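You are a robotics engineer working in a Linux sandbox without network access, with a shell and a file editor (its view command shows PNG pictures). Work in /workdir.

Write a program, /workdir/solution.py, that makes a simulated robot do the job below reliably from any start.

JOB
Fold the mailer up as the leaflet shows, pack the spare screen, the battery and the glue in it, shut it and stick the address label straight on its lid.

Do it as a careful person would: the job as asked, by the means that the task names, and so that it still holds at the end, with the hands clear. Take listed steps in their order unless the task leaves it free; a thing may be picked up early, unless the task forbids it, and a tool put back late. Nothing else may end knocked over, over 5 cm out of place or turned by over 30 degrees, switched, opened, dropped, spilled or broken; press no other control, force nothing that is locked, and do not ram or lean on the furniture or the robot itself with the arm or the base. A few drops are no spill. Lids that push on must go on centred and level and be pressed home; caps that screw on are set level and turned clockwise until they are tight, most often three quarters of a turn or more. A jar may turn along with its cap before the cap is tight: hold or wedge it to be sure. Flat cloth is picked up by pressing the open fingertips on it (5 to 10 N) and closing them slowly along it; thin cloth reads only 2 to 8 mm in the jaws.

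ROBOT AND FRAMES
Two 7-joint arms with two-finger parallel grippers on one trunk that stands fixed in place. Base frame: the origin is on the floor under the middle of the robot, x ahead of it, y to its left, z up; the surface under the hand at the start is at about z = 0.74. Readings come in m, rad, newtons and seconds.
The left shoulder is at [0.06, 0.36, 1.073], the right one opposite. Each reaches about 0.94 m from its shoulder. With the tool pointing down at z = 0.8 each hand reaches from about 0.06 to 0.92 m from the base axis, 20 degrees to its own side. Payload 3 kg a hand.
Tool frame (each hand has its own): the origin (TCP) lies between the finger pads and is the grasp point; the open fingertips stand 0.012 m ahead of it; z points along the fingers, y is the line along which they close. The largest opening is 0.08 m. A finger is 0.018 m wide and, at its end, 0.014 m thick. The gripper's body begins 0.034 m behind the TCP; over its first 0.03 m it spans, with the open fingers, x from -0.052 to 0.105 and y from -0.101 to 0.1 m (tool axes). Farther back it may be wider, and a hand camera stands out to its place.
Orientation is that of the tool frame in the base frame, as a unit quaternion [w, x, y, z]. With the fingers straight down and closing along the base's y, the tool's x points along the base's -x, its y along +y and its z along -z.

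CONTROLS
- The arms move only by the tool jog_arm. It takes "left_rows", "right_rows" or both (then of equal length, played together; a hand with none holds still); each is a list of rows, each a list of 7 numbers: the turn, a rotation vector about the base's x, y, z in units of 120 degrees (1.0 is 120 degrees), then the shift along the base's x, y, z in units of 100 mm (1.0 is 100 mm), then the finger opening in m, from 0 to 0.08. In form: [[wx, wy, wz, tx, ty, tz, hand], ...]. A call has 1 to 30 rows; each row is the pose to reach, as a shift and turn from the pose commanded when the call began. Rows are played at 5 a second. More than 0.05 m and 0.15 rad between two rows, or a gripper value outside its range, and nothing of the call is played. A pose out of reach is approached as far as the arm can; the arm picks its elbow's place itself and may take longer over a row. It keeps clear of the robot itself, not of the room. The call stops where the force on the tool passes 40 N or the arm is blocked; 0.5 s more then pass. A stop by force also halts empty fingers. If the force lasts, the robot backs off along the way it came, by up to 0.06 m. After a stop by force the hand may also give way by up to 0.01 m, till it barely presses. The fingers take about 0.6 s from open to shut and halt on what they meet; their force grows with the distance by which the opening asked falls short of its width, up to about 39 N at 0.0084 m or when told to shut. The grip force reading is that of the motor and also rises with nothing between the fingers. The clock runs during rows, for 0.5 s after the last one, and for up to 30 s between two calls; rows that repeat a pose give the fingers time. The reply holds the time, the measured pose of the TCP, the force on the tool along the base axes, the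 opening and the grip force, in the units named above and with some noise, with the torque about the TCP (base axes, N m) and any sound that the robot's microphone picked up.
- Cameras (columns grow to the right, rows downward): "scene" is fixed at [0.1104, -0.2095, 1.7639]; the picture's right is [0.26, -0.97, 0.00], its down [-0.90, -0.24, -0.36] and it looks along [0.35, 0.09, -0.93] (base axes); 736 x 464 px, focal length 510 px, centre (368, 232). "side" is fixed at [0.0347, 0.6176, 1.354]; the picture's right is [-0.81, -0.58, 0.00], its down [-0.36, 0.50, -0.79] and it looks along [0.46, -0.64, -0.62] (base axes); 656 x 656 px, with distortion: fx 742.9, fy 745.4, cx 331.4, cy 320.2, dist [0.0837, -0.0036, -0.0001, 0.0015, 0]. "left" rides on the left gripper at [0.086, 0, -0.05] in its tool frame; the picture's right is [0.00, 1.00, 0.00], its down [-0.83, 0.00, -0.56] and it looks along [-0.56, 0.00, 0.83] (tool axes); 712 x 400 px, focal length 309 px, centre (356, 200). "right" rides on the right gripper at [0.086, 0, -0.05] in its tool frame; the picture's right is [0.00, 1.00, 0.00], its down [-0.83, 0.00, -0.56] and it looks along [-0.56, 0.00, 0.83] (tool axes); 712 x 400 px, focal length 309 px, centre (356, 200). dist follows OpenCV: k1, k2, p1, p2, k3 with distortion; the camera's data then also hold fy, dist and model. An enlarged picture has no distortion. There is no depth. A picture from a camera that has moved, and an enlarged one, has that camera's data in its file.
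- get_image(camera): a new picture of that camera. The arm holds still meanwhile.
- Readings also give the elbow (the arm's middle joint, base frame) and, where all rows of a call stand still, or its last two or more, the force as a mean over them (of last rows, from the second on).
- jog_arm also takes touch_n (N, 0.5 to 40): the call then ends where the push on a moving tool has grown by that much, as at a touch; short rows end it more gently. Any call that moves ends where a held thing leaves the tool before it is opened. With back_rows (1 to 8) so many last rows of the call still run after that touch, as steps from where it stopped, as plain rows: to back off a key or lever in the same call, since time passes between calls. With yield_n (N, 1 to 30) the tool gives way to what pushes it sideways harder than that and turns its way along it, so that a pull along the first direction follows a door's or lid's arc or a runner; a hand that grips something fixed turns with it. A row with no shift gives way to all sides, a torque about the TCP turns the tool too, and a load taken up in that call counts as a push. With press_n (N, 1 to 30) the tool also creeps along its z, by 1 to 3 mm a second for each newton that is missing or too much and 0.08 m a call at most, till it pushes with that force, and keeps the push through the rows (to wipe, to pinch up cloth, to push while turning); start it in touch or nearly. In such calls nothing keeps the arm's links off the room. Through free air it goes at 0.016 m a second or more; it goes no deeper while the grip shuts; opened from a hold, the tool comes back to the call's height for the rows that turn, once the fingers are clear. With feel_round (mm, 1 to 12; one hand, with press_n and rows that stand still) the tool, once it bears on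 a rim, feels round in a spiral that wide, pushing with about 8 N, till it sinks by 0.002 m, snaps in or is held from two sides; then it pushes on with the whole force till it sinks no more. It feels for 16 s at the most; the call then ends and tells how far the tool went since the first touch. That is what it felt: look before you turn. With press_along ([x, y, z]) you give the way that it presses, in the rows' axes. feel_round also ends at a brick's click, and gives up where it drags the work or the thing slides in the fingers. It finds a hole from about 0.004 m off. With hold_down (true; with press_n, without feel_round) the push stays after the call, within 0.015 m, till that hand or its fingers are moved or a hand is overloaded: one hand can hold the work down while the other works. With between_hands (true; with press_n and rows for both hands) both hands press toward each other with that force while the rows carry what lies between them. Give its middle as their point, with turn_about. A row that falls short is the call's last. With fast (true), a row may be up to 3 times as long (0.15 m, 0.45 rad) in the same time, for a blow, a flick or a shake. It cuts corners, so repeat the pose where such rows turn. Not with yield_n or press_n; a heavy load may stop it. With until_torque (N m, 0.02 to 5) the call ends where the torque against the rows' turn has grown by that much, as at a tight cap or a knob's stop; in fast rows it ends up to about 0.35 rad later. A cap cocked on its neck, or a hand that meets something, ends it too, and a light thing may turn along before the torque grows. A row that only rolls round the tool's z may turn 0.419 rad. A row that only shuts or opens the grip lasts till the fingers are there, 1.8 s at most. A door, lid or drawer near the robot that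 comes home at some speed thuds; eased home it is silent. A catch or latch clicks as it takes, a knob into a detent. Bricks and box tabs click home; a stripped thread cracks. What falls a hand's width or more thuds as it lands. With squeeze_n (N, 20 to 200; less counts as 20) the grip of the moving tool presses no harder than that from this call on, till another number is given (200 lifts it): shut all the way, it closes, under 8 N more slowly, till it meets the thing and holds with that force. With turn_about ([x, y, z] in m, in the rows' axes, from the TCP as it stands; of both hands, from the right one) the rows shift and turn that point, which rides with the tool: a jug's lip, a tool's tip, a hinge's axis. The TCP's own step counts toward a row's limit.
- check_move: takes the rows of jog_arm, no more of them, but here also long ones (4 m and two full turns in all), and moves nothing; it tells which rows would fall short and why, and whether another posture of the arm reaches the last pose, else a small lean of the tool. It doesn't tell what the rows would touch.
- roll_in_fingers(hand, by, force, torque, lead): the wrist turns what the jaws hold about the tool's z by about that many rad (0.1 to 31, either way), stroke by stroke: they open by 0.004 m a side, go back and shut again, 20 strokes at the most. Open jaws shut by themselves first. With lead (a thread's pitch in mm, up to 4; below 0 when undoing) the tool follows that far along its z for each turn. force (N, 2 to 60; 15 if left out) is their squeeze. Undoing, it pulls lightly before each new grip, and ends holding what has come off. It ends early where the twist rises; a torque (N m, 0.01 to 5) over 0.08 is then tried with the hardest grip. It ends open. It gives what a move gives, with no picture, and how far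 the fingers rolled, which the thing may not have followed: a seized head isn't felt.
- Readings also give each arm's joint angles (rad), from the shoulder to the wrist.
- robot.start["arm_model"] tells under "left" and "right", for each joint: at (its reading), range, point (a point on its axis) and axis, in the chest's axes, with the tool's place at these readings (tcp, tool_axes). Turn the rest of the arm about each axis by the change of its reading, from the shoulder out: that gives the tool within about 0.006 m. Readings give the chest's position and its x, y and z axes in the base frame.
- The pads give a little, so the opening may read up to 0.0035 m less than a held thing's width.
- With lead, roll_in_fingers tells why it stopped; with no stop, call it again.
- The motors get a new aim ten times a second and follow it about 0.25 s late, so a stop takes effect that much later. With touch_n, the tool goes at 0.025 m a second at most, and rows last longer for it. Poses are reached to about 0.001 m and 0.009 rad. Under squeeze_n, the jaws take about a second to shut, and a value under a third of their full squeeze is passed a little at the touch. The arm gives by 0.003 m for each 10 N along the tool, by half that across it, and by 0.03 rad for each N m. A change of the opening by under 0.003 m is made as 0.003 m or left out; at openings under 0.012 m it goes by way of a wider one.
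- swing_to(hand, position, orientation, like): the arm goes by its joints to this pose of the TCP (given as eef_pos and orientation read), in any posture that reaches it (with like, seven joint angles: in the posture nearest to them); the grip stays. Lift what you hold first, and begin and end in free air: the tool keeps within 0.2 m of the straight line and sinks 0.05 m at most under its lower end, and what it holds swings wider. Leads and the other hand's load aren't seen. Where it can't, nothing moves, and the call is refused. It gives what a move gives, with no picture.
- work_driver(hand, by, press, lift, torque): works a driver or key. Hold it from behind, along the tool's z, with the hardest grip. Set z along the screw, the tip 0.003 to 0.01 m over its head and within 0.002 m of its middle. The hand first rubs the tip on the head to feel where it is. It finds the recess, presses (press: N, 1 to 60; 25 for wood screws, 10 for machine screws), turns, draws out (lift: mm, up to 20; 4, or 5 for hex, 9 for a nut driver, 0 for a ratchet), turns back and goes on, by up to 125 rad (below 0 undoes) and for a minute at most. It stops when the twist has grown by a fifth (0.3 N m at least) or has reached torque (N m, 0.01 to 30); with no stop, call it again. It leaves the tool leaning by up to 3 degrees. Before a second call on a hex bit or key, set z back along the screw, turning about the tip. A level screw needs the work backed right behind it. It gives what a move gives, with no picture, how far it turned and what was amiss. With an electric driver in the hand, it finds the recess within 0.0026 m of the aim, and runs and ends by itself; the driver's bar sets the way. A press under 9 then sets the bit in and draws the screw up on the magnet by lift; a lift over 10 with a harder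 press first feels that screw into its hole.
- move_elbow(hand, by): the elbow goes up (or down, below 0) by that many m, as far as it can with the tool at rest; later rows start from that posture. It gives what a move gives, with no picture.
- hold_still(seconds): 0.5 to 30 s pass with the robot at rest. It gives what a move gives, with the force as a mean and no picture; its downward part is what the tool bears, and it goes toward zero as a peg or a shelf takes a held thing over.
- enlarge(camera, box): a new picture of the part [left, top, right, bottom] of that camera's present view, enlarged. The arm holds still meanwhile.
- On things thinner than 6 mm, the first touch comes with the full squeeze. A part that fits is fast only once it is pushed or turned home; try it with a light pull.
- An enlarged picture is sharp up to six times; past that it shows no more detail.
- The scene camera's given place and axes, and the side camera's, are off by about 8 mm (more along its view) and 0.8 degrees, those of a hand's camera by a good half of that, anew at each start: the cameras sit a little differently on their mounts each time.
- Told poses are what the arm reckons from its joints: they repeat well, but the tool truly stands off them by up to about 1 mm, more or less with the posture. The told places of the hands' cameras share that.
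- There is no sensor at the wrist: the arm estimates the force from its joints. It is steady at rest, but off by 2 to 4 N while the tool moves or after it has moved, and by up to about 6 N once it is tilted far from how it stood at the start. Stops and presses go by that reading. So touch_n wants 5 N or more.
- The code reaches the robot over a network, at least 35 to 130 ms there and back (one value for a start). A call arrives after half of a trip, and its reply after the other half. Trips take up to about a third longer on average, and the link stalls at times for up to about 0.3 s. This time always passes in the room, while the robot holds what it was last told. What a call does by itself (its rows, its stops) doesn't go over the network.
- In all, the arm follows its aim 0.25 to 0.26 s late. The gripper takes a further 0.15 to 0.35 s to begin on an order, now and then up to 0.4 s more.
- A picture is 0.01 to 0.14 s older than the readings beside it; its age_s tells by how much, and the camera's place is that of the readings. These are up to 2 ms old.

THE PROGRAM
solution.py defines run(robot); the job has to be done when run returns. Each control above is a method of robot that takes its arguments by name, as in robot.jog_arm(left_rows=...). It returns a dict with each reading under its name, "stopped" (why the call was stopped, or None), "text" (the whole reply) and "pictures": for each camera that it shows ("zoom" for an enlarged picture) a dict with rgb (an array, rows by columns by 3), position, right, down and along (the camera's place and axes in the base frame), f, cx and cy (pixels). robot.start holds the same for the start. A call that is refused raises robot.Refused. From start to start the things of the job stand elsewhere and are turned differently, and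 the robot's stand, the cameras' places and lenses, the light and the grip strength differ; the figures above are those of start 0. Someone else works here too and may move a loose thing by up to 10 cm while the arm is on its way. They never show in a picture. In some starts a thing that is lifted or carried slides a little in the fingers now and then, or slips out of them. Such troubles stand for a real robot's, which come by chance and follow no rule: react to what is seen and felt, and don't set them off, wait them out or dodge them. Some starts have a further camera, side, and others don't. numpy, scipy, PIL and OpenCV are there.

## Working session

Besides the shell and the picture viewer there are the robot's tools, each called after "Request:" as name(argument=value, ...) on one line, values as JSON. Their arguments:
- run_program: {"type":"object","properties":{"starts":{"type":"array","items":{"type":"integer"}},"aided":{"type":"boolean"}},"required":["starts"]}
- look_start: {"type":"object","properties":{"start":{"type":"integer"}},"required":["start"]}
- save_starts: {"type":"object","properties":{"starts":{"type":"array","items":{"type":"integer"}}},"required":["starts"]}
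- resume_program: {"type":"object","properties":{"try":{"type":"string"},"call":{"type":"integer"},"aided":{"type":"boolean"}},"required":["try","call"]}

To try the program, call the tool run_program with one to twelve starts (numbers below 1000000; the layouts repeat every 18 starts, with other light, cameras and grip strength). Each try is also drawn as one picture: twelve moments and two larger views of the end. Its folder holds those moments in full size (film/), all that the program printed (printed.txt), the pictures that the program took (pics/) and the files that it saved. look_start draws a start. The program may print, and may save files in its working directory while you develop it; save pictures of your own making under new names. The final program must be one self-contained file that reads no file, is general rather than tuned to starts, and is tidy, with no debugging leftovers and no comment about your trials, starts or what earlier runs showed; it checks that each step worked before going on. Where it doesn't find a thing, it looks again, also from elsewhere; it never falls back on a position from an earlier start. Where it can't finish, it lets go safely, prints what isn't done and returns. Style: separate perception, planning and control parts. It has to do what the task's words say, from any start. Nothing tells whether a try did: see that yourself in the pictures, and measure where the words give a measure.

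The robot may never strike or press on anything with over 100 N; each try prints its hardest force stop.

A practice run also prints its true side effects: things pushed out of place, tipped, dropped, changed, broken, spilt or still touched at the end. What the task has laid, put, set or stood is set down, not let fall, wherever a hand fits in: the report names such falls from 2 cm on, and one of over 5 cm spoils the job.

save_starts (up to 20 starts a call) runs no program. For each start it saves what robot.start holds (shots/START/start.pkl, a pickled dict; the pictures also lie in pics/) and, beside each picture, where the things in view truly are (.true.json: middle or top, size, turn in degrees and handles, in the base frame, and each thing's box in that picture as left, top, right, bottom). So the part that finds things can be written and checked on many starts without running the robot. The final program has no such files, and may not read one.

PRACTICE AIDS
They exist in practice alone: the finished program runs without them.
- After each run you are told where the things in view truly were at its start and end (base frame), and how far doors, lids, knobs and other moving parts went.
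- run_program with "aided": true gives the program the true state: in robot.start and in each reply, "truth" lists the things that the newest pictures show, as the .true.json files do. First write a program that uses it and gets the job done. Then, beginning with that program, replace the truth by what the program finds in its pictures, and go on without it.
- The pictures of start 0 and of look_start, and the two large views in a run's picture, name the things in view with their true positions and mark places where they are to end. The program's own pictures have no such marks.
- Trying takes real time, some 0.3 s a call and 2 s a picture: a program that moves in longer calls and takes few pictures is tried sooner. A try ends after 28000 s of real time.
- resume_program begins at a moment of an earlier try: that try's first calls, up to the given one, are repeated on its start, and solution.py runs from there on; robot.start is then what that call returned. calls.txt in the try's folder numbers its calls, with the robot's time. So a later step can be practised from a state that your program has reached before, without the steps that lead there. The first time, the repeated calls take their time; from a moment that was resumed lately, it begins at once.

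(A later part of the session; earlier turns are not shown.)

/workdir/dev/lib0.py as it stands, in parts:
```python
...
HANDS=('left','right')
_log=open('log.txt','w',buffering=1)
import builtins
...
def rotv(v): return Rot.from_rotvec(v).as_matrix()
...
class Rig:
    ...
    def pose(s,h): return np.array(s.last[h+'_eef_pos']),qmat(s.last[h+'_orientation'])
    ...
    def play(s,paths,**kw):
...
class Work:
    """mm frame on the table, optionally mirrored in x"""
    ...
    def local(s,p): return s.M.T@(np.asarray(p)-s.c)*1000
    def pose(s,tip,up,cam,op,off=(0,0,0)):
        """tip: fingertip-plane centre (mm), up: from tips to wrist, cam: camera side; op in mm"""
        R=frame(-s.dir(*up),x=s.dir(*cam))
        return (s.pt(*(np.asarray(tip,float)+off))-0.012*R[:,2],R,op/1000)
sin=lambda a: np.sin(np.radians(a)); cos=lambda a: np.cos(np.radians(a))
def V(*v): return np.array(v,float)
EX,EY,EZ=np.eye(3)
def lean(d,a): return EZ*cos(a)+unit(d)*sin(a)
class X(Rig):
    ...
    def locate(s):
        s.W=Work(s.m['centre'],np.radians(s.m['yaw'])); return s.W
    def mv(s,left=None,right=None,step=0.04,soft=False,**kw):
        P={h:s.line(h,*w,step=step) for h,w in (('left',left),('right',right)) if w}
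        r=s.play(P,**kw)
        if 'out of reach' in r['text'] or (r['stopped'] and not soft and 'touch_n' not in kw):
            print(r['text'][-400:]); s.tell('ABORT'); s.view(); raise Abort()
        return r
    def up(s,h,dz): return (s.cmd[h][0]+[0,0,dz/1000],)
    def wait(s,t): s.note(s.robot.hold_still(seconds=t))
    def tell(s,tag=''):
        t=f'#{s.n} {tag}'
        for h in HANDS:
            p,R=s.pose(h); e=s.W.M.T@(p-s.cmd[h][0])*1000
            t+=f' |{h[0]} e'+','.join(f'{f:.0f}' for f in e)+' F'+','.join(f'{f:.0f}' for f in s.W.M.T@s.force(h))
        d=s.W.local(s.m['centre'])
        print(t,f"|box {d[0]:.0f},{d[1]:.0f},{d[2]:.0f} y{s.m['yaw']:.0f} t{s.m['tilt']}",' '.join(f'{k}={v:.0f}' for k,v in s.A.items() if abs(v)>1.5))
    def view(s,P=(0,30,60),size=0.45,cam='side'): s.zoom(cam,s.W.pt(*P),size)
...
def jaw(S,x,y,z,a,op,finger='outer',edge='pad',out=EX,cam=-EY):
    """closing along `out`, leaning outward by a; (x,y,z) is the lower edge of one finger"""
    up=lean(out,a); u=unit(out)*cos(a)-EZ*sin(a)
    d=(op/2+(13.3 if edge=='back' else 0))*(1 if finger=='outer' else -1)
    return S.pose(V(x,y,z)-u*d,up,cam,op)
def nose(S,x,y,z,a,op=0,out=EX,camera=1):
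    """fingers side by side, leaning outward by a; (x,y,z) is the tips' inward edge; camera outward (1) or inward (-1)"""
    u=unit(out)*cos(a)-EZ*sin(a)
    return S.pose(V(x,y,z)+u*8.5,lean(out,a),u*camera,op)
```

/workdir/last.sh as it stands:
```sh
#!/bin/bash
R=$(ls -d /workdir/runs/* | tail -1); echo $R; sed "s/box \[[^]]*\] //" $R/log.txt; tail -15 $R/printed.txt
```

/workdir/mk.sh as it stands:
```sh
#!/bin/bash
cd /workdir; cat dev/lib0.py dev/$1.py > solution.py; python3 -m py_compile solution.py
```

```bash
cd /workdir; ./last.sh
```

```text
/workdir/runs/039_start14
#4 ready |l e-0,-1,1 F-0,-2,2 |r e-0,-0,0 F2,-2,1 |box 0,0,2 y-86 t0 
#5 preload |l e-1,7,4 F-1,15,-0 |r e-0,-7,-0 F1,-18,3 |box -1,0,2 y-86 t0 
#6 (3, 7, 11) |l e-1,7,5 F-1,17,3 |r e-1,-8,-2 F-1,-17,0 |box -1,1,4 y-86 t3 B=3 LID=4 T=3
#7 (16, 21) |l e-2,9,5 F0,21,2 |r e-1,-9,-2 F1,-20,0 |box -2,1,6 y-86 t5 B=5 LID=5 F=4 T=11
#8 (26, 31) |l e-1,7,8 F-2,16,9 |r e-1,-8,-0 F-0,-19,2 |box -2,5,7 y-86 t6 B=6 F=10 T=37
#9 (36, 41) |l e-1,7,9 F-2,14,11 |r e-1,-8,-1 F2,-21,3 |box -1,8,8 y-86 t7 B=7 F=15 T=49
#10 released |l e0,-0,-0 F-1,-1,1 |r e0,-0,-0 F1,-2,1 |box -1,7,2 y-86 t0 T=15
#14 hold |l e1,1,5 F-3,-6,10 |r e0,-0,0 F0,1,0 |box 1,9,2 y-86 t0 T=15
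#15 50 |l e1,1,5 F-2,-5,10 |r e0,-2,-1 F0,0,2 |box 1,9,2 y-86 t0 T=15
[0.162, 0.714, 0.635, 2.058, -0.258, 0.787, -0.702]
right_elbow: [0.3061, -0.2701, 1.268]
right hand out of reach, approached as far as the arm can: row 2 (row 2: the arm would meet the other arm; short by 0.006 m and 0.052 rad)
right joints allow a turn about the tool's z of: [0.0, -2.094]
chest position: [-0.0005, 0.0, 1.073]
chest axes: [[1.0, 0.0, 0.0003], [0.0, 1.0, 0.0], [-0.0003, 0.0, 1.0]]
#16 ABORT |l e1,1,5 F-3,-5,10 |r e0,-41,-9 F0,-0,2 |box 1,9,2 y-86 t0 T=15
```

```bash
cd /workdir; cat > dev/y1.py <<'EOF'
def main(robot):
    g=X(robot,14); W=g.W; X0=25
    Fr=lambda y,z,a=2.5,op=80,x=X0: jaw(W,x,y,z,a,op,out=-EY,cam=EX)
    Tu=lambda y,z,a=2.5,op=80,x=X0: jaw(W,x,y,z,a,op,out=EY,cam=-EX)
    g.mv(left=[g.up('left',60)],right=[g.up('right',60)])
    g.mv(right=[Fr(-125,130,20)]); g.mv(left=[Tu(280,130,15)])
    g.mv(left=[Tu(275,8)],right=[Fr(-121,8)]); g.tell('ready')
    g.mv(left=[Tu(272,0.5),Tu(260,0.5)],right=[Fr(-117.5,0.5),Fr(-105.5,0.5)],step=0.003); g.tell('preload')
    tilt=lambda z: np.degrees(np.arcsin((3.5-z)/(80 if z<3.5 else 93)))
    def af(t,pre):
        z=0.5+(64-pre)*sin(t); return Fr(-49-(64-pre)*cos(t),z,tilt(z))
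    at=lambda t,pre: Tu(208.5+(59-pre)*cos(t),0.5+(59-pre)*sin(t))
    for ts in ((3,7,11),(16,21),(26,31),(36,41)):
        g.mv(left=[at(t,7.5) for t in ts],right=[af(t,7.5) for t in ts]); g.tell(ts)
    back=((36,2),(28,-3),(18,-6),(8,-8),(2,-8))
    g.mv(left=[at(*q) for q in back],right=[af(*q) for q in back],step=0.02); g.tell('released')
    W=g.locate()
    hold=lambda z: jaw(W,-68,45,z,0,80,out=EY,cam=-EX)
    g.mv(left=[Tu(280,80)],right=[Fr(-121,2.5,x=62)]); g.mv(left=[hold(80),hold(8)]); g.mv(left=[hold(-5)],step=0.004); g.tell('hold')
    def arc(th,r=54):
        if th<85: y=-49-64*cos(th)-1.5*sin(th)+3; z=max(1.0,1.5+64*sin(th)-1.5*cos(th)-10)
        else: y=-49-r*cos(th)-1.5*sin(th)+3; z=1.5+r*sin(th)-1.5*cos(th)
        return Fr(y,z,-np.degrees(np.arcsin((z-6)/94))*0.5,x=62)
    t0=g.A['F']
    for a,b in ((t0-4,50),(50,90),(90,120),(120,139)):
        g.mv(right=[arc(t) for t in np.arange(a,b,7)]+[arc(b)],step=0.02); g.tell(b)
    g.view((0,0,40),0.45)
    g.wait(15)
    g.mv(right=[arc(t) for t in np.arange(132,68,-7)]); g.tell('released')
    g.mv(right=[g.up('right',60)],left=[g.up('left',90)]); g.tell('done'); g.view((0,70,40),0.55)
EOF
./mk.sh y1
```

```text
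(no output)
```

Request:
resume_program(try="030_start14", call=12, aided=true)

```text
start 14: the program ran to its end; ended at 32 s after 10 calls; force stops 0; side effects: order mailer is still touched; picture: runs/040_start14/film.png
truly, at the start (base frame, m): mailer middle [0.449, 0.106, 0.741], turned -86.0 degrees; spare screen middle [0.583, 0.398, 0.748], turned -55.0 degrees; mailer inside top [0.453, 0.106, 0.743], turned -86.0 degrees; battery middle [0.48, 0.523, 0.748], turned -6.0 degrees; glue middle [0.7, 0.265, 0.749], turned -145.0 degrees; address label middle [0.588, -0.326, 0.815], turned -82.0 degrees; mailer left inner wall middle [0.435, 0.297, 0.741], turned to -0.0 degrees (shut 90.0, open 0.0); label feeder middle [0.628, -0.32, 0.777], turned -82.0 degrees; mailer right lid wing middle [0.616, 0.017, 0.741], turned to 0.0 degrees (shut 90.0, open 0.0); mailer left wall top middle [0.437, 0.262, 0.741], turned to -0.0 degrees (shut 90.0, open 0.0); mailer right back ear middle [0.536, 0.005, 0.741], turned to 0.0 degrees (shut 90.0, open 0.0); mailer left outer wall middle [0.44, 0.226, 0.741], turned to -0.0 degrees (shut 90.0, open 0.0); mailer right inner wall middle [0.463, -0.086, 0.741], turned to -0.0 degrees (shut 90.0, open 0.0); mailer left back ear middle [0.521, 0.217, 0.741], turned to 0.0 degrees (shut 90.0, open 0.0); mailer right wall top middle [0.46, -0.051, 0.741], turned to -0.0 degrees (shut 90.0, open 0.0); mailer right outer wall middle [0.457, -0.015, 0.741], turned to -0.0 degrees (shut 90.0, open 0.0)
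truly, at the end (base frame, m): mailer middle [0.454, 0.074, 0.742], turned -86.0 degrees; spare screen middle [0.583, 0.398, 0.748], turned -55.0 degrees; mailer inside top [0.458, 0.074, 0.743], turned -86.0 degrees; battery middle [0.48, 0.523, 0.748], turned -6.0 degrees; glue middle [0.7, 0.265, 0.749], turned -145.0 degrees; address label middle [0.588, -0.326, 0.815], turned -82.0 degrees; mailer front wall middle [0.373, 0.068, 0.745], turned to 7.1 degrees (shut 90.0, open 0.0); mailer tuck flap middle [0.69, 0.09, 0.747], turned to 10.8 degrees (shut 90.0, open 0.0); mailer lid middle [0.615, 0.085, 0.742], turned to 0.2 degrees (shut 90.0, open 0.0); mailer right front ear middle [0.382, -0.038, 0.745], turned to 0.2 degrees (shut 90.0, open 0.0); mailer right lid wing middle [0.621, -0.015, 0.742], turned to 0.1 degrees (shut 90.0, open 0.0); mailer right outer wall middle [0.462, -0.047, 0.742], turned to 0.1 degrees (shut 90.0, open 0.0); mailer left front ear middle [0.367, 0.174, 0.745], turned to 0.0 degrees (shut 90.0, open 0.0); mailer back wall middle [0.535, 0.079, 0.741], turned to -0.0 degrees (shut 90.0, open 0.0); mailer left lid wing middle [0.607, 0.185, 0.742], turned to 0.2 degrees (shut 90.0, open 0.0); mailer right wall top middle [0.465, -0.083, 0.742], turned to 0.0 degrees (shut 90.0, open 0.0)
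truly, parts that move: mailer left inner wall turns from 90 (shut) to 0 (open) degrees: -0 at the start, -0 to -0 on the way, -0 at the end; mailer right lid wing turns from 90 (shut) to 0 (open) degrees: 0 at the start, 0 to 0.1 on the way, 0.1 at the end; mailer left wall top turns from 90 (shut) to 0 (open) degrees: -0 at the start, -0 to -0 on the way, 0 at the end; mailer right back ear turns from 90 (shut) to 0 (open) degrees: 0 at the start, 0 to 0.2 on the way, 0.2 at the end; mailer left outer wall turns from 90 (shut) to 0 (open) degrees: -0 at the start, -0 to -0 on the way, 0 at the end; mailer right inner wall turns from 90 (shut) to 0 (open) degrees: -0 at the start, -0 to -0 on the way, -0 at the end; mailer left back ear turns from 90 (shut) to 0 (open) degrees: 0 at the start, 0 to 0.2 on the way, 0.2 at the end; mailer right wall top turns from 90 (shut) to 0 (open) degrees: -0 at the start, -0 to -0 on the way, 0 at the end
```

```bash
cd /workdir; ./last.sh
```

```text
/workdir/runs/040_start14
#4 ready |l e-0,0,0 F0,-1,1 |r e1,1,0 F2,1,1 |box 0,0,2 y-86 t0 
#5 preload |l e-1,7,4 F-1,17,0 |r e-1,-7,-0 F2,-17,6 |box -1,1,2 y-86 t0 
#6 (3, 7, 11) |l e-2,7,5 F-1,17,2 |r e-1,-8,0 F1,-19,4 |box -2,1,1 y-86 t0 LID=4 F=10 T=2
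#7 (16, 21) |l e-2,8,5 F-1,18,3 |r e-1,-8,0 F1,-18,5 |box -2,0,1 y-86 t0 LID=5 F=18 T=10
#8 (26, 31) |l e-1,6,6 F-3,14,7 |r e-1,-7,0 F0,-18,6 |box -2,2,1 y-86 t0 F=27 T=33
STOP 9 stopped in row 1 (left hand): the arm was blocked (hand on something outside); the commanded pose is now the measured one
_elbow: [0.2971, -0.265, 1.277]
left joints allow a turn about the tool's z of: [3.142, -1.222]
right joints allow a turn about the tool's z of: [3.491, -3.491]
chest position: [-0.0002, 0.0, 1.073]
chest axes: [[1.0, 0.0, 0.0], [0.0, 1.0, 0.0], [0.0, 0.0, 1.0]]
stops so far: 1
stopped in row 1 (left hand): the arm was blocked (hand on something outside); the commanded pose is now the measured one
#9 ABORT |l e0,0,0 F-2,-0,1 |r e0,0,0 F0,-1,2 |box -2,3,1 y-86 t0 F=7 T=11
```

```bash
cd /workdir; python3 - <<'EOF'
s=open('dev/y1.py').read()
s=s.replace("((3,7,11),(16,21),(26,31),(36,41))","((3,7,11,16,21,26,30,34),)").replace("back=((36,2),(28,-3),(18,-6),(8,-8),(2,-8))","back=((28,2),(20,-3),(12,-6),(2,-8))").replace("at(t,7.5) for t in ts]","at(t,7) for t in ts]")
open('dev/y1.py','w').write(s)
EOF
./mk.sh y1
```

```text
(no output)
```

Request:
resume_program(try="030_start14", call=12, aided=true)

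```text
start 14: the program ran to its end; ended at 64 s after 19 calls; force stops 0; side effects: none; picture: runs/041_start14/film.png
truly, at the start (base frame, m): mailer middle [0.449, 0.106, 0.741], turned -86.0 degrees; spare screen middle [0.583, 0.398, 0.748], turned -55.0 degrees; mailer inside top [0.453, 0.106, 0.743], turned -86.0 degrees; battery middle [0.48, 0.523, 0.748], turned -6.0 degrees; glue middle [0.7, 0.265, 0.749], turned -145.0 degrees; address label middle [0.588, -0.326, 0.815], turned -82.0 degrees; mailer left inner wall middle [0.435, 0.297, 0.741], turned to -0.0 degrees (shut 90.0, open 0.0); label feeder middle [0.628, -0.32, 0.777], turned -82.0 degrees; mailer right lid wing middle [0.616, 0.017, 0.741], turned to 0.0 degrees (shut 90.0, open 0.0); mailer left wall top middle [0.437, 0.262, 0.741], turned to -0.0 degrees (shut 90.0, open 0.0); mailer right back ear middle [0.536, 0.005, 0.741], turned to 0.0 degrees (shut 90.0, open 0.0); mailer left outer wall middle [0.44, 0.226, 0.741], turned to -0.0 degrees (shut 90.0, open 0.0); mailer right inner wall middle [0.463, -0.086, 0.741], turned to -0.0 degrees (shut 90.0, open 0.0); mailer left back ear middle [0.521, 0.217, 0.741], turned to 0.0 degrees (shut 90.0, open 0.0); mailer right wall top middle [0.46, -0.051, 0.741], turned to -0.0 degrees (shut 90.0, open 0.0); mailer right outer wall middle [0.457, -0.015, 0.741], turned to -0.0 degrees (shut 90.0, open 0.0)
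truly, at the end (base frame, m): mailer middle [0.48, 0.109, 0.742], turned -55.0 degrees; spare screen middle [0.583, 0.398, 0.748], turned -55.0 degrees; mailer inside top [0.483, 0.111, 0.743], turned -55.0 degrees; battery middle [0.48, 0.523, 0.748], turned -6.0 degrees; glue middle [0.684, 0.323, 0.749], turned 164.0 degrees; address label middle [0.588, -0.326, 0.815], turned -82.0 degrees; mailer front wall middle [0.415, 0.063, 0.752], turned to 18.6 degrees (shut 90.0, open 0.0); mailer right front ear middle [0.477, -0.023, 0.751], turned to 0.1 degrees (shut 90.0, open 0.0); mailer left outer wall middle [0.411, 0.208, 0.742], turned to 0.0 degrees (shut 90.0, open 0.0); mailer left front ear middle [0.355, 0.151, 0.751], turned to -0.1 degrees (shut 90.0, open 0.0); mailer back wall middle [0.547, 0.156, 0.742], turned to 0.0 degrees (shut 90.0, open 0.0); mailer left back ear middle [0.485, 0.242, 0.742], turned to 1.3 degrees (shut 90.0, open 0.0); mailer left wall top middle [0.39, 0.238, 0.742], turned to 0.6 degrees (shut 90.0, open 0.0); mailer right outer wall middle [0.549, 0.01, 0.742], turned to 0.1 degrees (shut 90.0, open 0.0); mailer left inner wall middle [0.37, 0.266, 0.742], turned to 0.0 degrees (shut 90.0, open 0.0); mailer right wall top middle [0.57, -0.02, 0.742], turned to -0.1 degrees (shut 90.0, open 0.0)
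truly, parts that move: mailer left inner wall turns from 90 (shut) to 0 (open) degrees: -0 at the start, -0 to -0 on the way, 0 at the end; mailer right lid wing turns from 90 (shut) to 0 (open) degrees: 0 at the start, 0 to 0 on the way, 0 at the end; mailer left wall top turns from 90 (shut) to 0 (open) degrees: -0 at the start, -0 to 0.7 on the way, 0.6 at the end; mailer right back ear turns from 90 (shut) to 0 (open) degrees: 0 at the start, 0 to 0.2 on the way, 0.2 at the end; mailer left outer wall turns from 90 (shut) to 0 (open) degrees: -0 at the start, -0 to 3.3 on the way, 0 at the end; mailer right inner wall turns from 90 (shut) to 0 (open) degrees: -0 at the start, -0.1 to -0 on the way, -0.1 at the end; mailer left back ear turns from 90 (shut) to 0 (open) degrees: 0 at the start, 0 to 3.1 on the way, 1.3 at the end; mailer right wall top turns from 90 (shut) to 0 (open) degrees: -0 at the start, -0.1 to -0 on the way, -0.1 at the end
```

```bash
cd /workdir; ./last.sh
```

```text
/workdir/runs/041_start14
#4 ready |l e0,-1,-0 F0,-1,1 |r e-0,0,-0 F2,-1,0 |box 0,0,2 y-86 t0 
#5 preload |l e-1,7,4 F-1,16,-0 |r e-1,-7,-0 F1,-18,3 |box -2,0,1 y-86 t0 
#6 (3, 7, 11, 16, 21, 26, 30, 34) |l e-1,6,6 F-1,13,7 |r e-1,-7,1 F-1,-17,8 |box -2,2,1 y-86 t0 F=30 T=37
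#7 released |l e-0,-0,0 F0,-0,2 |r e0,0,0 F1,-0,1 |box -1,1,2 y-86 t0 F=10 T=14
#10 hold |l e0,-0,8 F-3,-8,24 |r e0,-1,0 F2,1,0 |box 0,0,1 y-86 t0 F=10 T=14
#11 50 |l e0,2,8 F-3,-2,22 |r e1,-3,-0 F3,-6,2 |box 0,3,1 y-85 t0 F=47 T=14
#12 90 |l e-1,10,11 F-8,19,25 |r e4,-8,-4 F13,-18,-3 |box -8,25,6 y-74 t3 F=50 Lbe=3 Low=3 T=14
#13 120 |l e1,5,9 F-3,9,21 |r e2,-2,0 F4,-6,4 |box -31,34,1 y-56 t0 F=49 T=14
#14 139 |l e1,4,8 F-3,5,21 |r e0,-1,-0 F-0,-2,0 |box -33,34,1 y-55 t0 F=16 T=14
#17 released |l e1,3,8 F-2,3,22 |r e-0,-0,1 F-0,1,2 |box -33,33,1 y-55 t0 F=16 T=14
#18 done |l e0,-1,-0 F-0,0,1 |r e0,-0,0 F-0,-2,1 |box -34,30,2 y-55 t0 F=19 T=14
```

```bash
cd /workdir; ls runs/041_start14/film runs/041_start14/pics | tr '\n' ' '; cat runs/041_start14/calls.txt | cut -c1-100 | tail -22
```

```text
runs/041_start14/film: 00_16s.png 01_21s.png 02_21s.png 03_28s.png 04_33s.png 05_33s.png 06_40s.png 07_40s.png 08_45s.png 09_61s.png 10_61s.png 11_64s.png  runs/041_start14/pics: 036_zoom.json 036_zoom.png 041_zoom.json 041_zoom.png 10 15.0 s jog_arm
11 15.8 s jog_arm
12 16.9 s jog_arm
13 17.9 s jog_arm
14 21.0 s jog_arm
15 24.2 s jog_arm
16 25.6 s jog_arm
17 27.6 s jog_arm
18 30.8 s jog_arm
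19 32.4 s jog_arm
20 33.3 s jog_arm
21 36.4 s jog_arm
22 37.7 s jog_arm
23 39.9 s jog_arm
24 41.8 s jog_arm
25 43.6 s jog_arm
26 44.9 s jog_arm
27 45.0 s enlarge
28 60.5 s hold_still
29 63.1 s jog_arm
30 64.2 s jog_arm
31 64.3 s enlarge
```

View /workdir/runs/041_start14/film.png

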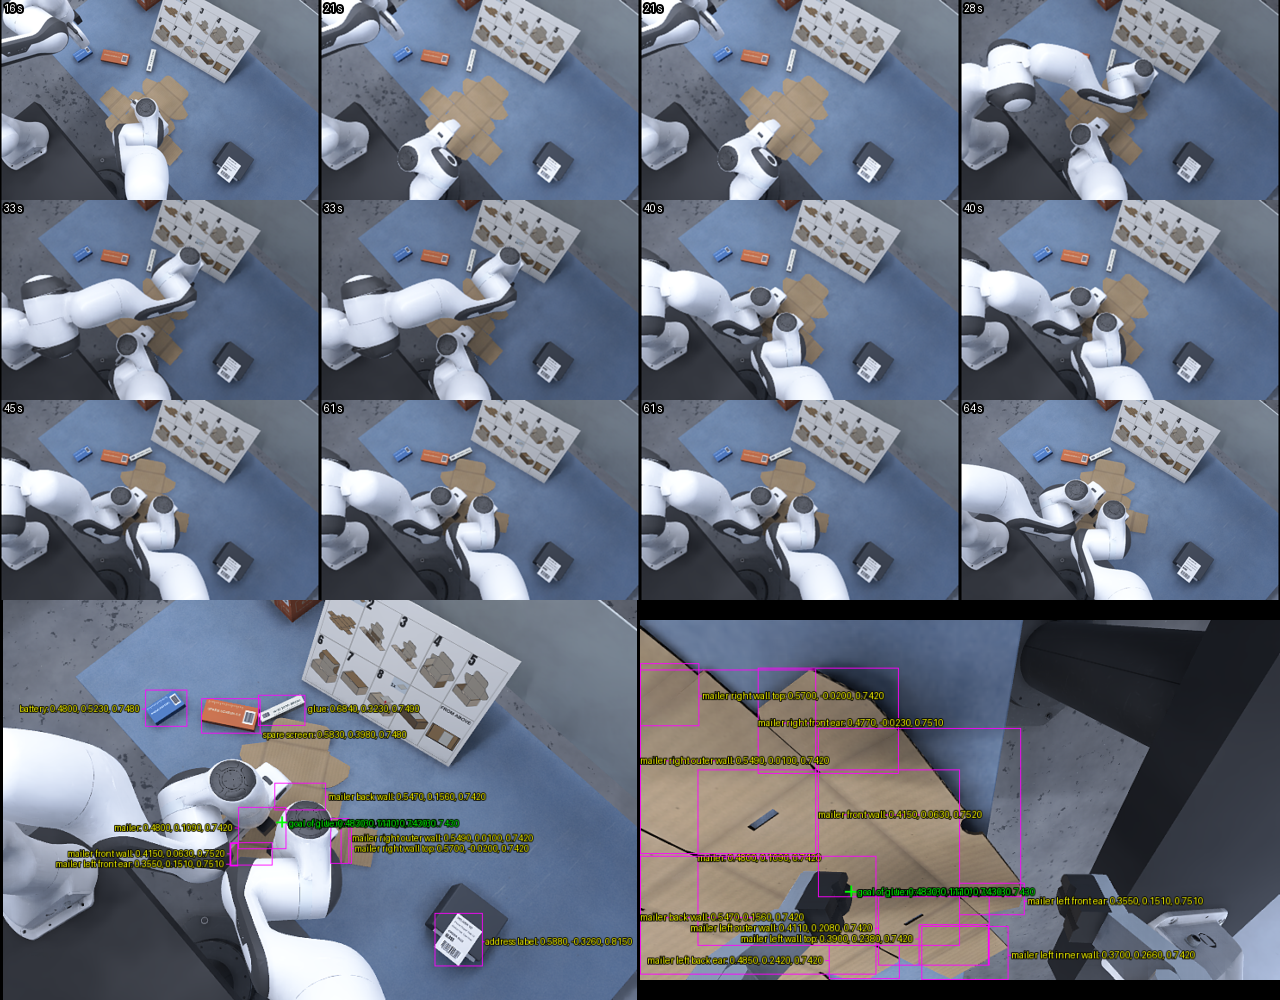

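```bash
cd /workdir; cat > dev/model.py <<'EOF'
# ---- blank and hand model (mm, mailer frame)
def _rect(x0,x1,y0,y1): return [(x0,y0),(x1,y0),(x1,y1),(x0,y1)]
PANELS={'base':(None,None,None,_rect(-88,88,-49,49)),
 'F':('base',(0,-49),(-1,0),_rect(-86.5,86.5,-113,-49)),
 'B':('base',(0,49),(1,0),_rect(-86.5,86.5,49,114)),
 'LID':('B',(0,114),(1,0),_rect(-78.5,78.5,114,208.5)),
 'T':('LID',(0,208.5),(1,0),[(-73,208.5),(73,208.5),(73,248),(67,261),(52,267.5),(-52,267.5),(-67,261),(-73,248)])}
_EAR=[(85,52.6),(126,52.6),(130,57),(130,97),(106,112),(85,113)]
for _k,_s in (('L',-1),('R',1)):
    _m=lambda P,sy=1:[(x*_s,y*sy) for x,y in P]
    PANELS[_k+'ow']=('base',(88.4*_s,0),(0,-_s),_m(_rect(88.4,153.1,-50.5,50.5)))
    PANELS[_k+'top']=(_k+'ow',(153.1*_s,0),(0,-_s),_m(_rect(153.1,160.1,-47.5,47.5)))
    PANELS[_k+'iw']=(_k+'top',(160.1*_s,0),(0,-_s),_m([(160.1,-47),(222.5,-43),(222.5,-9.5),(225.5,-9.5),(225.5,9.5),(222.5,9.5),(222.5,43),(160.1,47)]))
    PANELS[_k+'fe']=('F',(85*_s,0),(0,-_s),_m(_EAR,-1))
    PANELS[_k+'be']=('B',(85*_s,0),(0,-_s),_m(_EAR))
    PANELS[_k+'wing']=('LID',(77*_s,0),(0,-_s),_m([(77,118),(90,120),(105,129),(120,142),(134,158),(134,184),(77,204)]))
def _cloud(P,d=4.0):
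    import cv2
    P=np.array(P,float); out=[]
    for a,b in zip(P,np.roll(P,-1,0)):
        n=int(np.linalg.norm(b-a)/2)+1; out+=[a+(b-a)*k/n for k in range(n)]
    C=P.astype('f4').reshape(-1,1,2)
    out+=[(x,y) for x in np.arange(P[:,0].min(),P[:,0].max(),d) for y in np.arange(P[:,1].min(),P[:,1].max(),d) if cv2.pointPolygonTest(C,(float(x),float(y)),False)>0]
    out=np.array(out); return np.c_[out,np.full(len(out),1.5)]
CLOUD={k:_cloud(v[3]) for k,v in PANELS.items()}
def frames(A):
    T={'base':(np.eye(3),np.zeros(3))}
    for k,(par,p,ax,_) in PANELS.items():
        if par:
            R=rotv(np.radians(A.get(k,0))*V(*ax,0)); p=V(*p,1.5); Rp,tp=T[par]
            T[k]=(Rp@R,Rp@(p-R@p)+tp)
    return T
def spot(A,k,x,y,z=1.5):
    R,t=frames(A)[k]; return R@V(x,y,z)+t
def _box(q,lo,hi):
    d=np.maximum(lo-q,q-hi); return np.linalg.norm(np.maximum(d,0),axis=1)+np.minimum(d.max(1),0)
def hand_sdf(q,op):
    """q: (x, y, height above the tips) in tool axes"""
    x,y,h=q.T; o=np.ones(len(q)); ay=np.abs(y); S=np.c_[x,ay,h]
    w=15+9*np.clip((h-46)/70,0,1)
    return {'finger':_box(S,np.c_[-9*o,op/2*o,0*o],np.c_[9*o,op/2+np.clip(13.3+0.334*h,13.3,26),48*o]),
      'slab':_box(S,np.c_[-w,-o*100,46*o],np.c_[w,100*o,116*o]),
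      'box':_box(S,V(-52,-25,52),V(-20,25,92)),
      'cam':np.minimum(_box(S,V(73,-22,57),V(105,22,92)),_box(S,V(20,-22,78),V(90,22,100))),
      'wrist':_box(np.c_[np.hypot(x,y),h],V(-55,116),V(55,260))}
def local_pose(W,p,R):
    """tips centre (mm) and tool axes in the work frame"""
    return W.local(p+0.012*R[:,2]),W.M.T@R
def clearance(W,pose,A):
    tip,R=local_pose(W,pose[0],pose[1]); out={}
    for k,(Rk,t) in frames(A).items():
        q=(CLOUD[k]@Rk.T+t-tip)@R*V(1,1,-1)
        for part,d in hand_sdf(q,pose[2]*1000).items(): out[part,k]=d.min()-1.5
    for part,P in hand_pts(pose[2]*1000).items(): out[part,'table']=((P*V(1,1,-1))@R.T+tip)[:,2].min()
    return out
_HP={}
def hand_pts(op):
    op=round(op)
    if op not in _HP:
        def grid(lo,hi):
            G=np.stack(np.meshgrid(*[np.linspace(a,b,max(2,int((b-a)/9)+2)) for a,b in zip(lo,hi)]),-1).reshape(-1,3)
            return G[((G==lo)|(G==hi)).any(1)]
        f=grid(V(-9,0,0),V(9,13.3,46)); f[:,1]=op/2+f[:,1]/13.3*np.clip(13.3+0.334*f[:,2],13.3,26)
        s=grid(V(-15,-100,46),V(15,100,116)); s[:,0]*=1+0.6*(s[:,2]-46)/70
        _HP[op]={'finger':np.r_[f,f*V(1,-1,1)],'slab':s,'box':grid(V(-52,-25,52),V(-20,25,92)),'cam':grid(V(73,-22,57),V(105,22,92)),
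          'wrist':np.array([(55*cos(a),55*sin(a),h) for a in range(0,360,15) for h in range(116,261,12)])}
    return _HP[op]
def hand_gap(W,a,b):
    ta,Ra=local_pose(W,a[0],a[1]); tb,Rb=local_pose(W,b[0],b[1]); out={}
    for part,P in hand_pts(a[2]*1000).items():
        q=((P*V(1,1,-1))@Ra.T+ta-tb)@Rb*V(1,1,-1)
        for other,d in hand_sdf(q,b[2]*1000).items(): out[part,other]=d.min()
    return out
def near(D,lim=4,fingers=True):
    return ' '.join(f'{a}/{b}:{d:.0f}' for (a,b),d in sorted(D.items(),key=lambda t:t[1]) if d<lim and (fingers or a!='finger'))
EOF
python3 - <<'EOF'
s=open('/workdir/dev/lib0.py').read()
s=s.replace("""' '.join(f'{k}={v:.0f}' for k,v in s.A.items() if abs(v)>1.5))""","""' '.join(f'{k}={v:.0f}' for k,v in s.A.items() if abs(v)>1.5),s.touching())
    def touching(s):
        Wm=Work(s.m['centre'],np.radians(s.m['yaw'])); P={h:(*s.pose(h),s.last[h+'_opening']) for h in HANDS}
        t=[(h[0],near(clearance(Wm,P[h],s.A),2)) for h in HANDS]+[('hands',near(hand_gap(Wm,P['left'],P['right']),8))]
        return ' '.join(f'[{a} {b}]' for a,b in t if b).replace('finger/','')""")
open('/workdir/dev/lib0.py','w').write(s)
EOF
cat > mk.sh <<'EOF'
#!/bin/bash
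cd /workdir; cat dev/lib0.py dev/model.py dev/$1.py > solution.py; python3 -m py_compile solution.py
EOF
cat > off.py <<'EOF'
import builtins
exec(open('/workdir/dev/lib0.py').read().replace("open('log.txt','w',buffering=1)","None")); exec(open('/workdir/dev/model.py').read())
print=builtins.print
W=Work((0.45,0.05),-np.pi/2)
EOF
cat > /tmp/t.py <<'EOF'
exec(open('/workdir/off.py').read())
print(near(clearance(W,jaw(W,-68,45,3,0,80,out=EY,cam=-EX),{'F':50})))
# back-ear hook: search the hand's attitude
import itertools
def att(az,ln,roll):
    d=V(cos(az),sin(az),0); up=lean(d,ln); u=d*cos(ln)-EZ*sin(ln); return up,rotv(up*np.radians(roll))@u
for phi in (0,30,60,100,130,155):
    A={'F':82,'B':82,'Rbe':phi,'LID':3,'T':12}; res=[]
    for az,ln,roll,r in itertools.product(range(-150,61,30),(15,30,40,50),range(0,360,45),(70,90)):
        up,cam=att(az,ln,roll); T=frames(A)['Rbe']; n=-T[0][:,2]
        # push the closed tips from outside until they touch the ear
        c=spot(A,'Rbe',122,r)
        for d in range(30,-1,-3):
            tip,R=local_pose(W,*W.pose(c+n*d,up,cam,0)[:2]); q=(CLOUD['Rbe']@T[0].T+T[1]-tip)@R*V(1,1,-1)
            if hand_sdf(q,0)['finger'].min()<2.5: break
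        D=clearance(W,W.pose(c+n*d,up,cam,0),A); D.pop(('finger','Rbe')); k=min(D,key=D.get)
        res.append((round(D[k]),az,ln,roll,r,d,k))
    res.sort(reverse=True); print(phi); [print('  ',r) for r in res[:7]]
EOF
time python3 /tmp/t.py
```

```text
slab/F:-3 finger/base:0 finger/B:0 finger/F:0 slab/Lfe:0 finger/table:3
0
   (8, 60, 50, 315, 90, 12, ('slab', 'table'))
   (8, 60, 50, 225, 90, 9, ('slab', 'table'))
   (8, 60, 50, 135, 90, 12, ('slab', 'table'))
   (8, 30, 50, 225, 90, 12, ('slab', 'table'))
   (7, 30, 50, 315, 90, 15, ('slab', 'table'))
   (7, 30, 50, 135, 90, 15, ('slab', 'table'))
   (7, 30, 40, 225, 90, 12, ('cam', 'Rwing'))
30
   (12, -30, 40, 135, 90, 21, ('cam', 'Rwing'))
   (11, 30, 50, 135, 90, 12, ('slab', 'table'))
   (10, 0, 50, 135, 90, 15, ('slab', 'table'))
   (9, -30, 50, 135, 90, 21, ('slab', 'table'))
   (7, -30, 50, 225, 90, 18, ('slab', 'Riw'))
   (7, -30, 50, 45, 90, 18, ('slab', 'Riw'))
   (7, -60, 40, 135, 90, 24, ('slab', 'LID'))
60
   (13, 0, 50, 180, 70, 12, ('cam', 'Rwing'))
   (13, 0, 40, 90, 90, 15, ('slab', 'Rwing'))
   (12, 0, 50, 180, 90, 12, ('cam', 'Rwing'))
   (11, 0, 40, 180, 70, 15, ('cam', 'Rwing'))
   (10, -30, 50, 315, 90, 15, ('slab', 'Riw'))
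   (10, -60, 40, 135, 90, 21, ('cam', 'Rwing'))
   (9, 0, 40, 180, 90, 15, ('slab', 'Rwing'))
100
   (17, -90, 30, 0, 90, 18, ('cam', 'F'))
   (16, -90, 40, 0, 90, 15, ('cam', 'F'))
   (15, -60, 30, 315, 90, 15, ('cam', 'F'))
   (14, -60, 40, 315, 90, 15, ('cam', 'F'))
   (13, -60, 30, 0, 90, 15, ('slab', 'F'))
   (12, -60, 50, 315, 90, 15, ('slab', 'Riw'))
   (11, -60, 30, 315, 70, 15, ('cam', 'Rfe'))
130
   (16, -90, 30, 0, 90, 15, ('cam', 'Rfe'))
   (15, -90, 40, 0, 90, 15, ('cam', 'F'))
   (14, -60, 30, 315, 90, 15, ('cam', 'F'))
   (11, -60, 40, 315, 90, 12, ('cam', 'F'))
   (9, -120, 30, 45, 90, 15, ('slab', 'F'))
   (8, -90, 30, 0, 70, 15, ('cam', 'F'))
   (8, -90, 15, 0, 70, 15, ('box', 'LID'))
155
   (6, -90, 40, 0, 90, 12, ('cam', 'F'))
   (5, -90, 30, 0, 90, 12, ('cam', 'F'))
   (3, -60, 30, 315, 90, 12, ('cam', 'F'))
   (3, -120, 30, 45, 90, 12, ('cam', 'F'))
   (2, -60, 40, 315, 90, 12, ('cam', 'F'))
   (1, -60, 30, 315, 70, 12, ('cam', 'F'))
   (1, -90, 30, 0, 70, 12, ('cam', 'F'))
real	0m36.033s
user	0m35.216s
sys	0m0.207s
```

```bash
cd /workdir; cat > dev/y1.py <<'EOF'
def main(robot):
    g=X(robot,14); W=g.W; X0=25
    Fr=lambda y,z,a=2.5,op=80,x=X0: jaw(W,x,y,z,a,op,out=-EY,cam=EX)
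    Tu=lambda y,z,a=2.5,op=80,x=X0: jaw(W,x,y,z,a,op,out=EY,cam=-EX)
    g.mv(left=[g.up('left',60)],right=[g.up('right',60)])
    g.mv(right=[Fr(-125,130,20)]); g.mv(left=[Tu(280,130,15)])
    g.mv(left=[Tu(275,8)],right=[Fr(-121,8)]); g.tell('ready')
    g.mv(left=[Tu(272,0.5),Tu(260,0.5)],right=[Fr(-117.5,0.5),Fr(-105.5,0.5)],step=0.003); g.tell('preload')
    tilt=lambda z: np.degrees(np.arcsin((3.5-z)/(80 if z<3.5 else 93)))
    def af(t,pre):
        z=0.5+(64-pre)*sin(t); return Fr(-49-(64-pre)*cos(t),z,tilt(z))
    at=lambda t,pre: Tu(208.5+(59-pre)*cos(t),0.5+(59-pre)*sin(t))
    ts=(3,7,11,16,21,26,31,36,41,46,52)
    g.mv(left=[at(t*0.65,7) for t in ts],right=[af(t,7) for t in ts]); g.tell('lifted')
    g.mv(left=[at(*q) for q in ((28,2),(20,-3),(12,-6),(2,-8))],right=[af(*q) for q in ((45,2),(33,-3),(20,-6),(8,-8))],step=0.02); g.tell('released')
    W=g.locate()
    hold=lambda z: nose(W,-35,13,z+8.5,30,60,out=EY)
    push=lambda y,z,a=30: nose(W,40,y,z,a,30,out=-EY)
    g.mv(left=[Tu(280,80)],right=[Fr(-135,60),push(-125,50)]); g.mv(left=[hold(80),hold(8)]); g.mv(right=[push(-120,11)]); g.mv(left=[hold(-5)],step=0.004); g.tell('hold')
    def arc(th,r=52): return push(*spot({'F':th},'F',0,-49-r,0)[1:])
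    t0=g.A['F']
    for a,b in ((t0-6,50),(50,90),(90,120),(120,139)):
        g.mv(right=[arc(t) for t in np.arange(a,b,7)]+[arc(b)],step=0.02); g.tell(b)
    g.wait(15)
    g.mv(right=[arc(t) for t in np.arange(132,60,-7)]); g.tell('released')
    g.mv(right=[g.up('right',60)],left=[g.up('left',90)]); g.tell('done'); g.view((0,70,40),0.55)
EOF
./mk.sh y1
```

```text
(no output)
```

Request:
resume_program(try="030_start14", call=12, aided=true)

```text
start 14: the program ran to its end; ended at 31 s after 7 calls; force stops 0; side effects: none; picture: runs/042_start14/film.png
truly, at the start (base frame, m): mailer middle [0.449, 0.106, 0.741], turned -86.0 degrees; spare screen middle [0.583, 0.398, 0.748], turned -55.0 degrees; mailer inside top [0.453, 0.106, 0.743], turned -86.0 degrees; battery middle [0.48, 0.523, 0.748], turned -6.0 degrees; glue middle [0.7, 0.265, 0.749], turned -145.0 degrees; address label middle [0.588, -0.326, 0.815], turned -82.0 degrees; mailer left inner wall middle [0.435, 0.297, 0.741], turned to -0.0 degrees (shut 90.0, open 0.0); label feeder middle [0.628, -0.32, 0.777], turned -82.0 degrees; mailer right lid wing middle [0.616, 0.017, 0.741], turned to 0.0 degrees (shut 90.0, open 0.0); mailer left wall top middle [0.437, 0.262, 0.741], turned to -0.0 degrees (shut 90.0, open 0.0); mailer right back ear middle [0.536, 0.005, 0.741], turned to 0.0 degrees (shut 90.0, open 0.0); mailer left outer wall middle [0.44, 0.226, 0.741], turned to -0.0 degrees (shut 90.0, open 0.0); mailer right inner wall middle [0.463, -0.086, 0.741], turned to -0.0 degrees (shut 90.0, open 0.0); mailer left back ear middle [0.521, 0.217, 0.741], turned to 0.0 degrees (shut 90.0, open 0.0); mailer right wall top middle [0.46, -0.051, 0.741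], turned to -0.0 degrees (shut 90.0, open 0.0); mailer right outer wall middle [0.457, -0.015, 0.741], turned to -0.0 degrees (shut 90.0, open 0.0)
truly, at the end (base frame, m): mailer middle [0.451, 0.073, 0.742], turned -86.0 degrees; spare screen middle [0.583, 0.398, 0.748], turned -55.0 degrees; mailer inside top [0.455, 0.073, 0.743], turned -86.0 degrees; battery middle [0.48, 0.523, 0.748], turned -6.0 degrees; glue middle [0.7, 0.265, 0.749], turned -145.0 degrees; address label middle [0.588, -0.326, 0.815], turned -82.0 degrees; mailer front wall middle [0.37, 0.067, 0.747], turned to 9.6 degrees (shut 90.0, open 0.0); mailer tuck flap middle [0.688, 0.09, 0.742], turned to 0.9 degrees (shut 90.0, open 0.0); mailer lid middle [0.612, 0.085, 0.742], turned to -0.0 degrees (shut 90.0, open 0.0); mailer right front ear middle [0.379, -0.039, 0.747], turned to 0.2 degrees (shut 90.0, open 0.0); mailer right lid wing middle [0.619, -0.016, 0.742], turned to 0.0 degrees (shut 90.0, open 0.0); mailer right outer wall middle [0.46, -0.048, 0.742], turned to 0.1 degrees (shut 90.0, open 0.0); mailer left front ear middle [0.364, 0.173, 0.747], turned to 0.0 degrees (shut 90.0, open 0.0); mailer left lid wing middle [0.604, 0.185, 0.742], turned to 0.2 degrees (shut 90.0, open 0.0); mailer right wall top middle [0.462, -0.084, 0.742], turned to -0.0 degrees (shut 90.0, open 0.0); mailer back wall middle [0.532, 0.079, 0.742], turned to 0.0 degrees (shut 90.0, open 0.0)
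truly, parts that move: mailer left inner wall turns from 90 (shut) to 0 (open) degrees: -0 at the start, -0 to -0 on the way, -0 at the end; mailer right lid wing turns from 90 (shut) to 0 (open) degrees: 0 at the start, 0 to 0 on the way, 0 at the end; mailer left wall top turns from 90 (shut) to 0 (open) degrees: -0 at the start, -0 to -0 on the way, 0 at the end; mailer right back ear turns from 90 (shut) to 0 (open) degrees: 0 at the start, 0 to 0.2 on the way, 0.2 at the end; mailer left outer wall turns from 90 (shut) to 0 (open) degrees: -0 at the start, -0 to -0 on the way, 0 at the end; mailer right inner wall turns from 90 (shut) to 0 (open) degrees: -0 at the start, -0 to -0 on the way, -0 at the end; mailer left back ear turns from 90 (shut) to 0 (open) degrees: 0 at the start, 0 to 0.2 on the way, 0.2 at the end; mailer right wall top turns from 90 (shut) to 0 (open) degrees: -0 at the start, -0 to -0 on the way, -0 at the end
```

```bash
cd /workdir; ./last.sh
```

```text
/workdir/runs/042_start14
#4 ready |l e0,0,1 F-0,-2,2 |r e0,-1,1 F2,-1,1 |box 0,0,2 y-86 t0  
#5 preload |l e-2,7,4 F-1,15,0 |r e-0,-7,-1 F0,-18,4 |box -1,0,2 y-86 t0  [l T:-2 LID:2] [r F:-1 table:-1 base:0]
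STOP 6 stopped in row 9 (left hand): the arm was blocked (hand on something outside); the commanded pose is now the measured one
[0.2991, -0.2661, 1.275]
left joints allow a turn about the tool's z of: [3.142, -2.618]
right joints allow a turn about the tool's z of: [3.491, -3.491]
chest position: [-0.0003, 0.0, 1.073]
chest axes: [[1.0, 0.0, 0.0001], [0.0, 1.0, 0.0], [-0.0001, 0.0, 1.0]]
stops so far: 1
stopped in row 9 (left hand): the arm was blocked (hand on something outside); the commanded pose is now the measured one
#6 ABORT |l e0,0,0 F-1,-1,1 |r e0,0,0 F-2,0,2 |box -1,0,2 y-86 t0 F=10 [r base:1]
```

```bash
cd /workdir; cat > dev/y0.py <<'EOF'
def main(robot):
    g=X(robot,14); W=g.W
    P=lambda x,z: jaw(W,190,-130+x+260,z,0,0)
    g.mv(left=[g.up('left',60)],right=[g.up('right',60)])
    g.mv(right=[P(0,100),P(0,5)])
    for d in (6,7,8,9,11):
        for v in (0,1,3):
            g.mv(right=[P(0,5)]); g.mv(right=[P(0,-d)],step=0.004,soft=True)
            r=g.play({'right':[P(v*min(k,16-k),-d) for k in range(1,17)]}); g.tell((d,v,(r['stopped'] or '')[:18]))
    g.mv(right=[P(0,5)])
EOF
./mk.sh y0
```

```text
(no output)
```

Request:
resume_program(try="030_start14", call=12, aided=true)

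```text
start 14: the program ran to its end; ended at 84 s after 48 calls; force stops 14, the hardest at 44 N; side effects: none; picture: runs/043_start14/film.png
truly, at the start (base frame, m): mailer middle [0.449, 0.106, 0.741], turned -86.0 degrees; spare screen middle [0.583, 0.398, 0.748], turned -55.0 degrees; mailer inside top [0.453, 0.106, 0.743], turned -86.0 degrees; battery middle [0.48, 0.523, 0.748], turned -6.0 degrees; glue middle [0.7, 0.265, 0.749], turned -145.0 degrees; address label middle [0.588, -0.326, 0.815], turned -82.0 degrees; mailer left inner wall middle [0.435, 0.297, 0.741], turned to -0.0 degrees (shut 90.0, open 0.0); label feeder middle [0.628, -0.32, 0.777], turned -82.0 degrees; mailer right lid wing middle [0.616, 0.017, 0.741], turned to 0.0 degrees (shut 90.0, open 0.0); mailer left wall top middle [0.437, 0.262, 0.741], turned to -0.0 degrees (shut 90.0, open 0.0); mailer right back ear middle [0.536, 0.005, 0.741], turned to 0.0 degrees (shut 90.0, open 0.0); mailer left outer wall middle [0.44, 0.226, 0.741], turned to -0.0 degrees (shut 90.0, open 0.0); mailer right inner wall middle [0.463, -0.086, 0.741], turned to -0.0 degrees (shut 90.0, open 0.0); mailer left back ear middle [0.521, 0.217, 0.741], turned to 0.0 degrees (shut 90.0, open 0.0); mailer right wall top middle [0.46, -0.051, 0.741], turned to -0.0 degrees (shut 90.0, open 0.0); mailer right outer wall middle [0.457, -0.015, 0.741], turned to -0.0 degrees (shut 90.0, open 0.0)
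truly, at the end (base frame, m): mailer middle [0.451, 0.072, 0.742], turned -86.0 degrees; spare screen middle [0.583, 0.398, 0.748], turned -55.0 degrees; mailer inside top [0.455, 0.073, 0.743], turned -86.0 degrees; battery middle [0.48, 0.523, 0.748], turned -6.0 degrees; glue middle [0.7, 0.265, 0.749], turned -145.0 degrees; address label middle [0.588, -0.326, 0.815], turned -82.0 degrees; mailer right lid wing middle [0.618, -0.017, 0.742], turned to 0.0 degrees (shut 90.0, open 0.0); mailer right back ear middle [0.538, -0.028, 0.742], turned to 0.2 degrees (shut 90.0, open 0.0); mailer right inner wall middle [0.464, -0.119, 0.742], turned to -0.0 degrees (shut 90.0, open 0.0); mailer right wall top middle [0.462, -0.084, 0.742], turned to 0.0 degrees (shut 90.0, open 0.0); mailer right outer wall middle [0.459, -0.048, 0.742], turned to 0.0 degrees (shut 90.0, open 0.0); mailer lid middle [0.612, 0.083, 0.742], turned to -0.0 degrees (shut 90.0, open 0.0); mailer back wall middle [0.532, 0.078, 0.742], turned to 0.0 degrees (shut 90.0, open 0.0); label feeder middle [0.628, -0.32, 0.777], turned -82.0 degrees; mailer tuck flap middle [0.688, 0.089, 0.741], turned to 0.0 degrees (shut 90.0, open 0.0); mailer right front ear middle [0.378, -0.039, 0.742], turned to 0.2 degrees (shut 90.0, open 0.0)
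truly, parts that move: mailer left inner wall turns from 90 (shut) to 0 (open) degrees: -0 at the start, -0 to -0 on the way, -0 at the end; mailer right lid wing turns from 90 (shut) to 0 (open) degrees: 0 at the start, 0 to 0 on the way, 0 at the end; mailer left wall top turns from 90 (shut) to 0 (open) degrees: -0 at the start, -0 to -0 on the way, -0 at the end; mailer right back ear turns from 90 (shut) to 0 (open) degrees: 0 at the start, 0 to 0.2 on the way, 0.2 at the end; mailer left outer wall turns from 90 (shut) to 0 (open) degrees: -0 at the start, -0 to -0 on the way, 0 at the end; mailer right inner wall turns from 90 (shut) to 0 (open) degrees: -0 at the start, -0 to -0 on the way, -0 at the end; mailer left back ear turns from 90 (shut) to 0 (open) degrees: 0 at the start, 0 to 0.2 on the way, 0.2 at the end; mailer right wall top turns from 90 (shut) to 0 (open) degrees: -0 at the start, -0 to -0 on the way, 0 at the end
```

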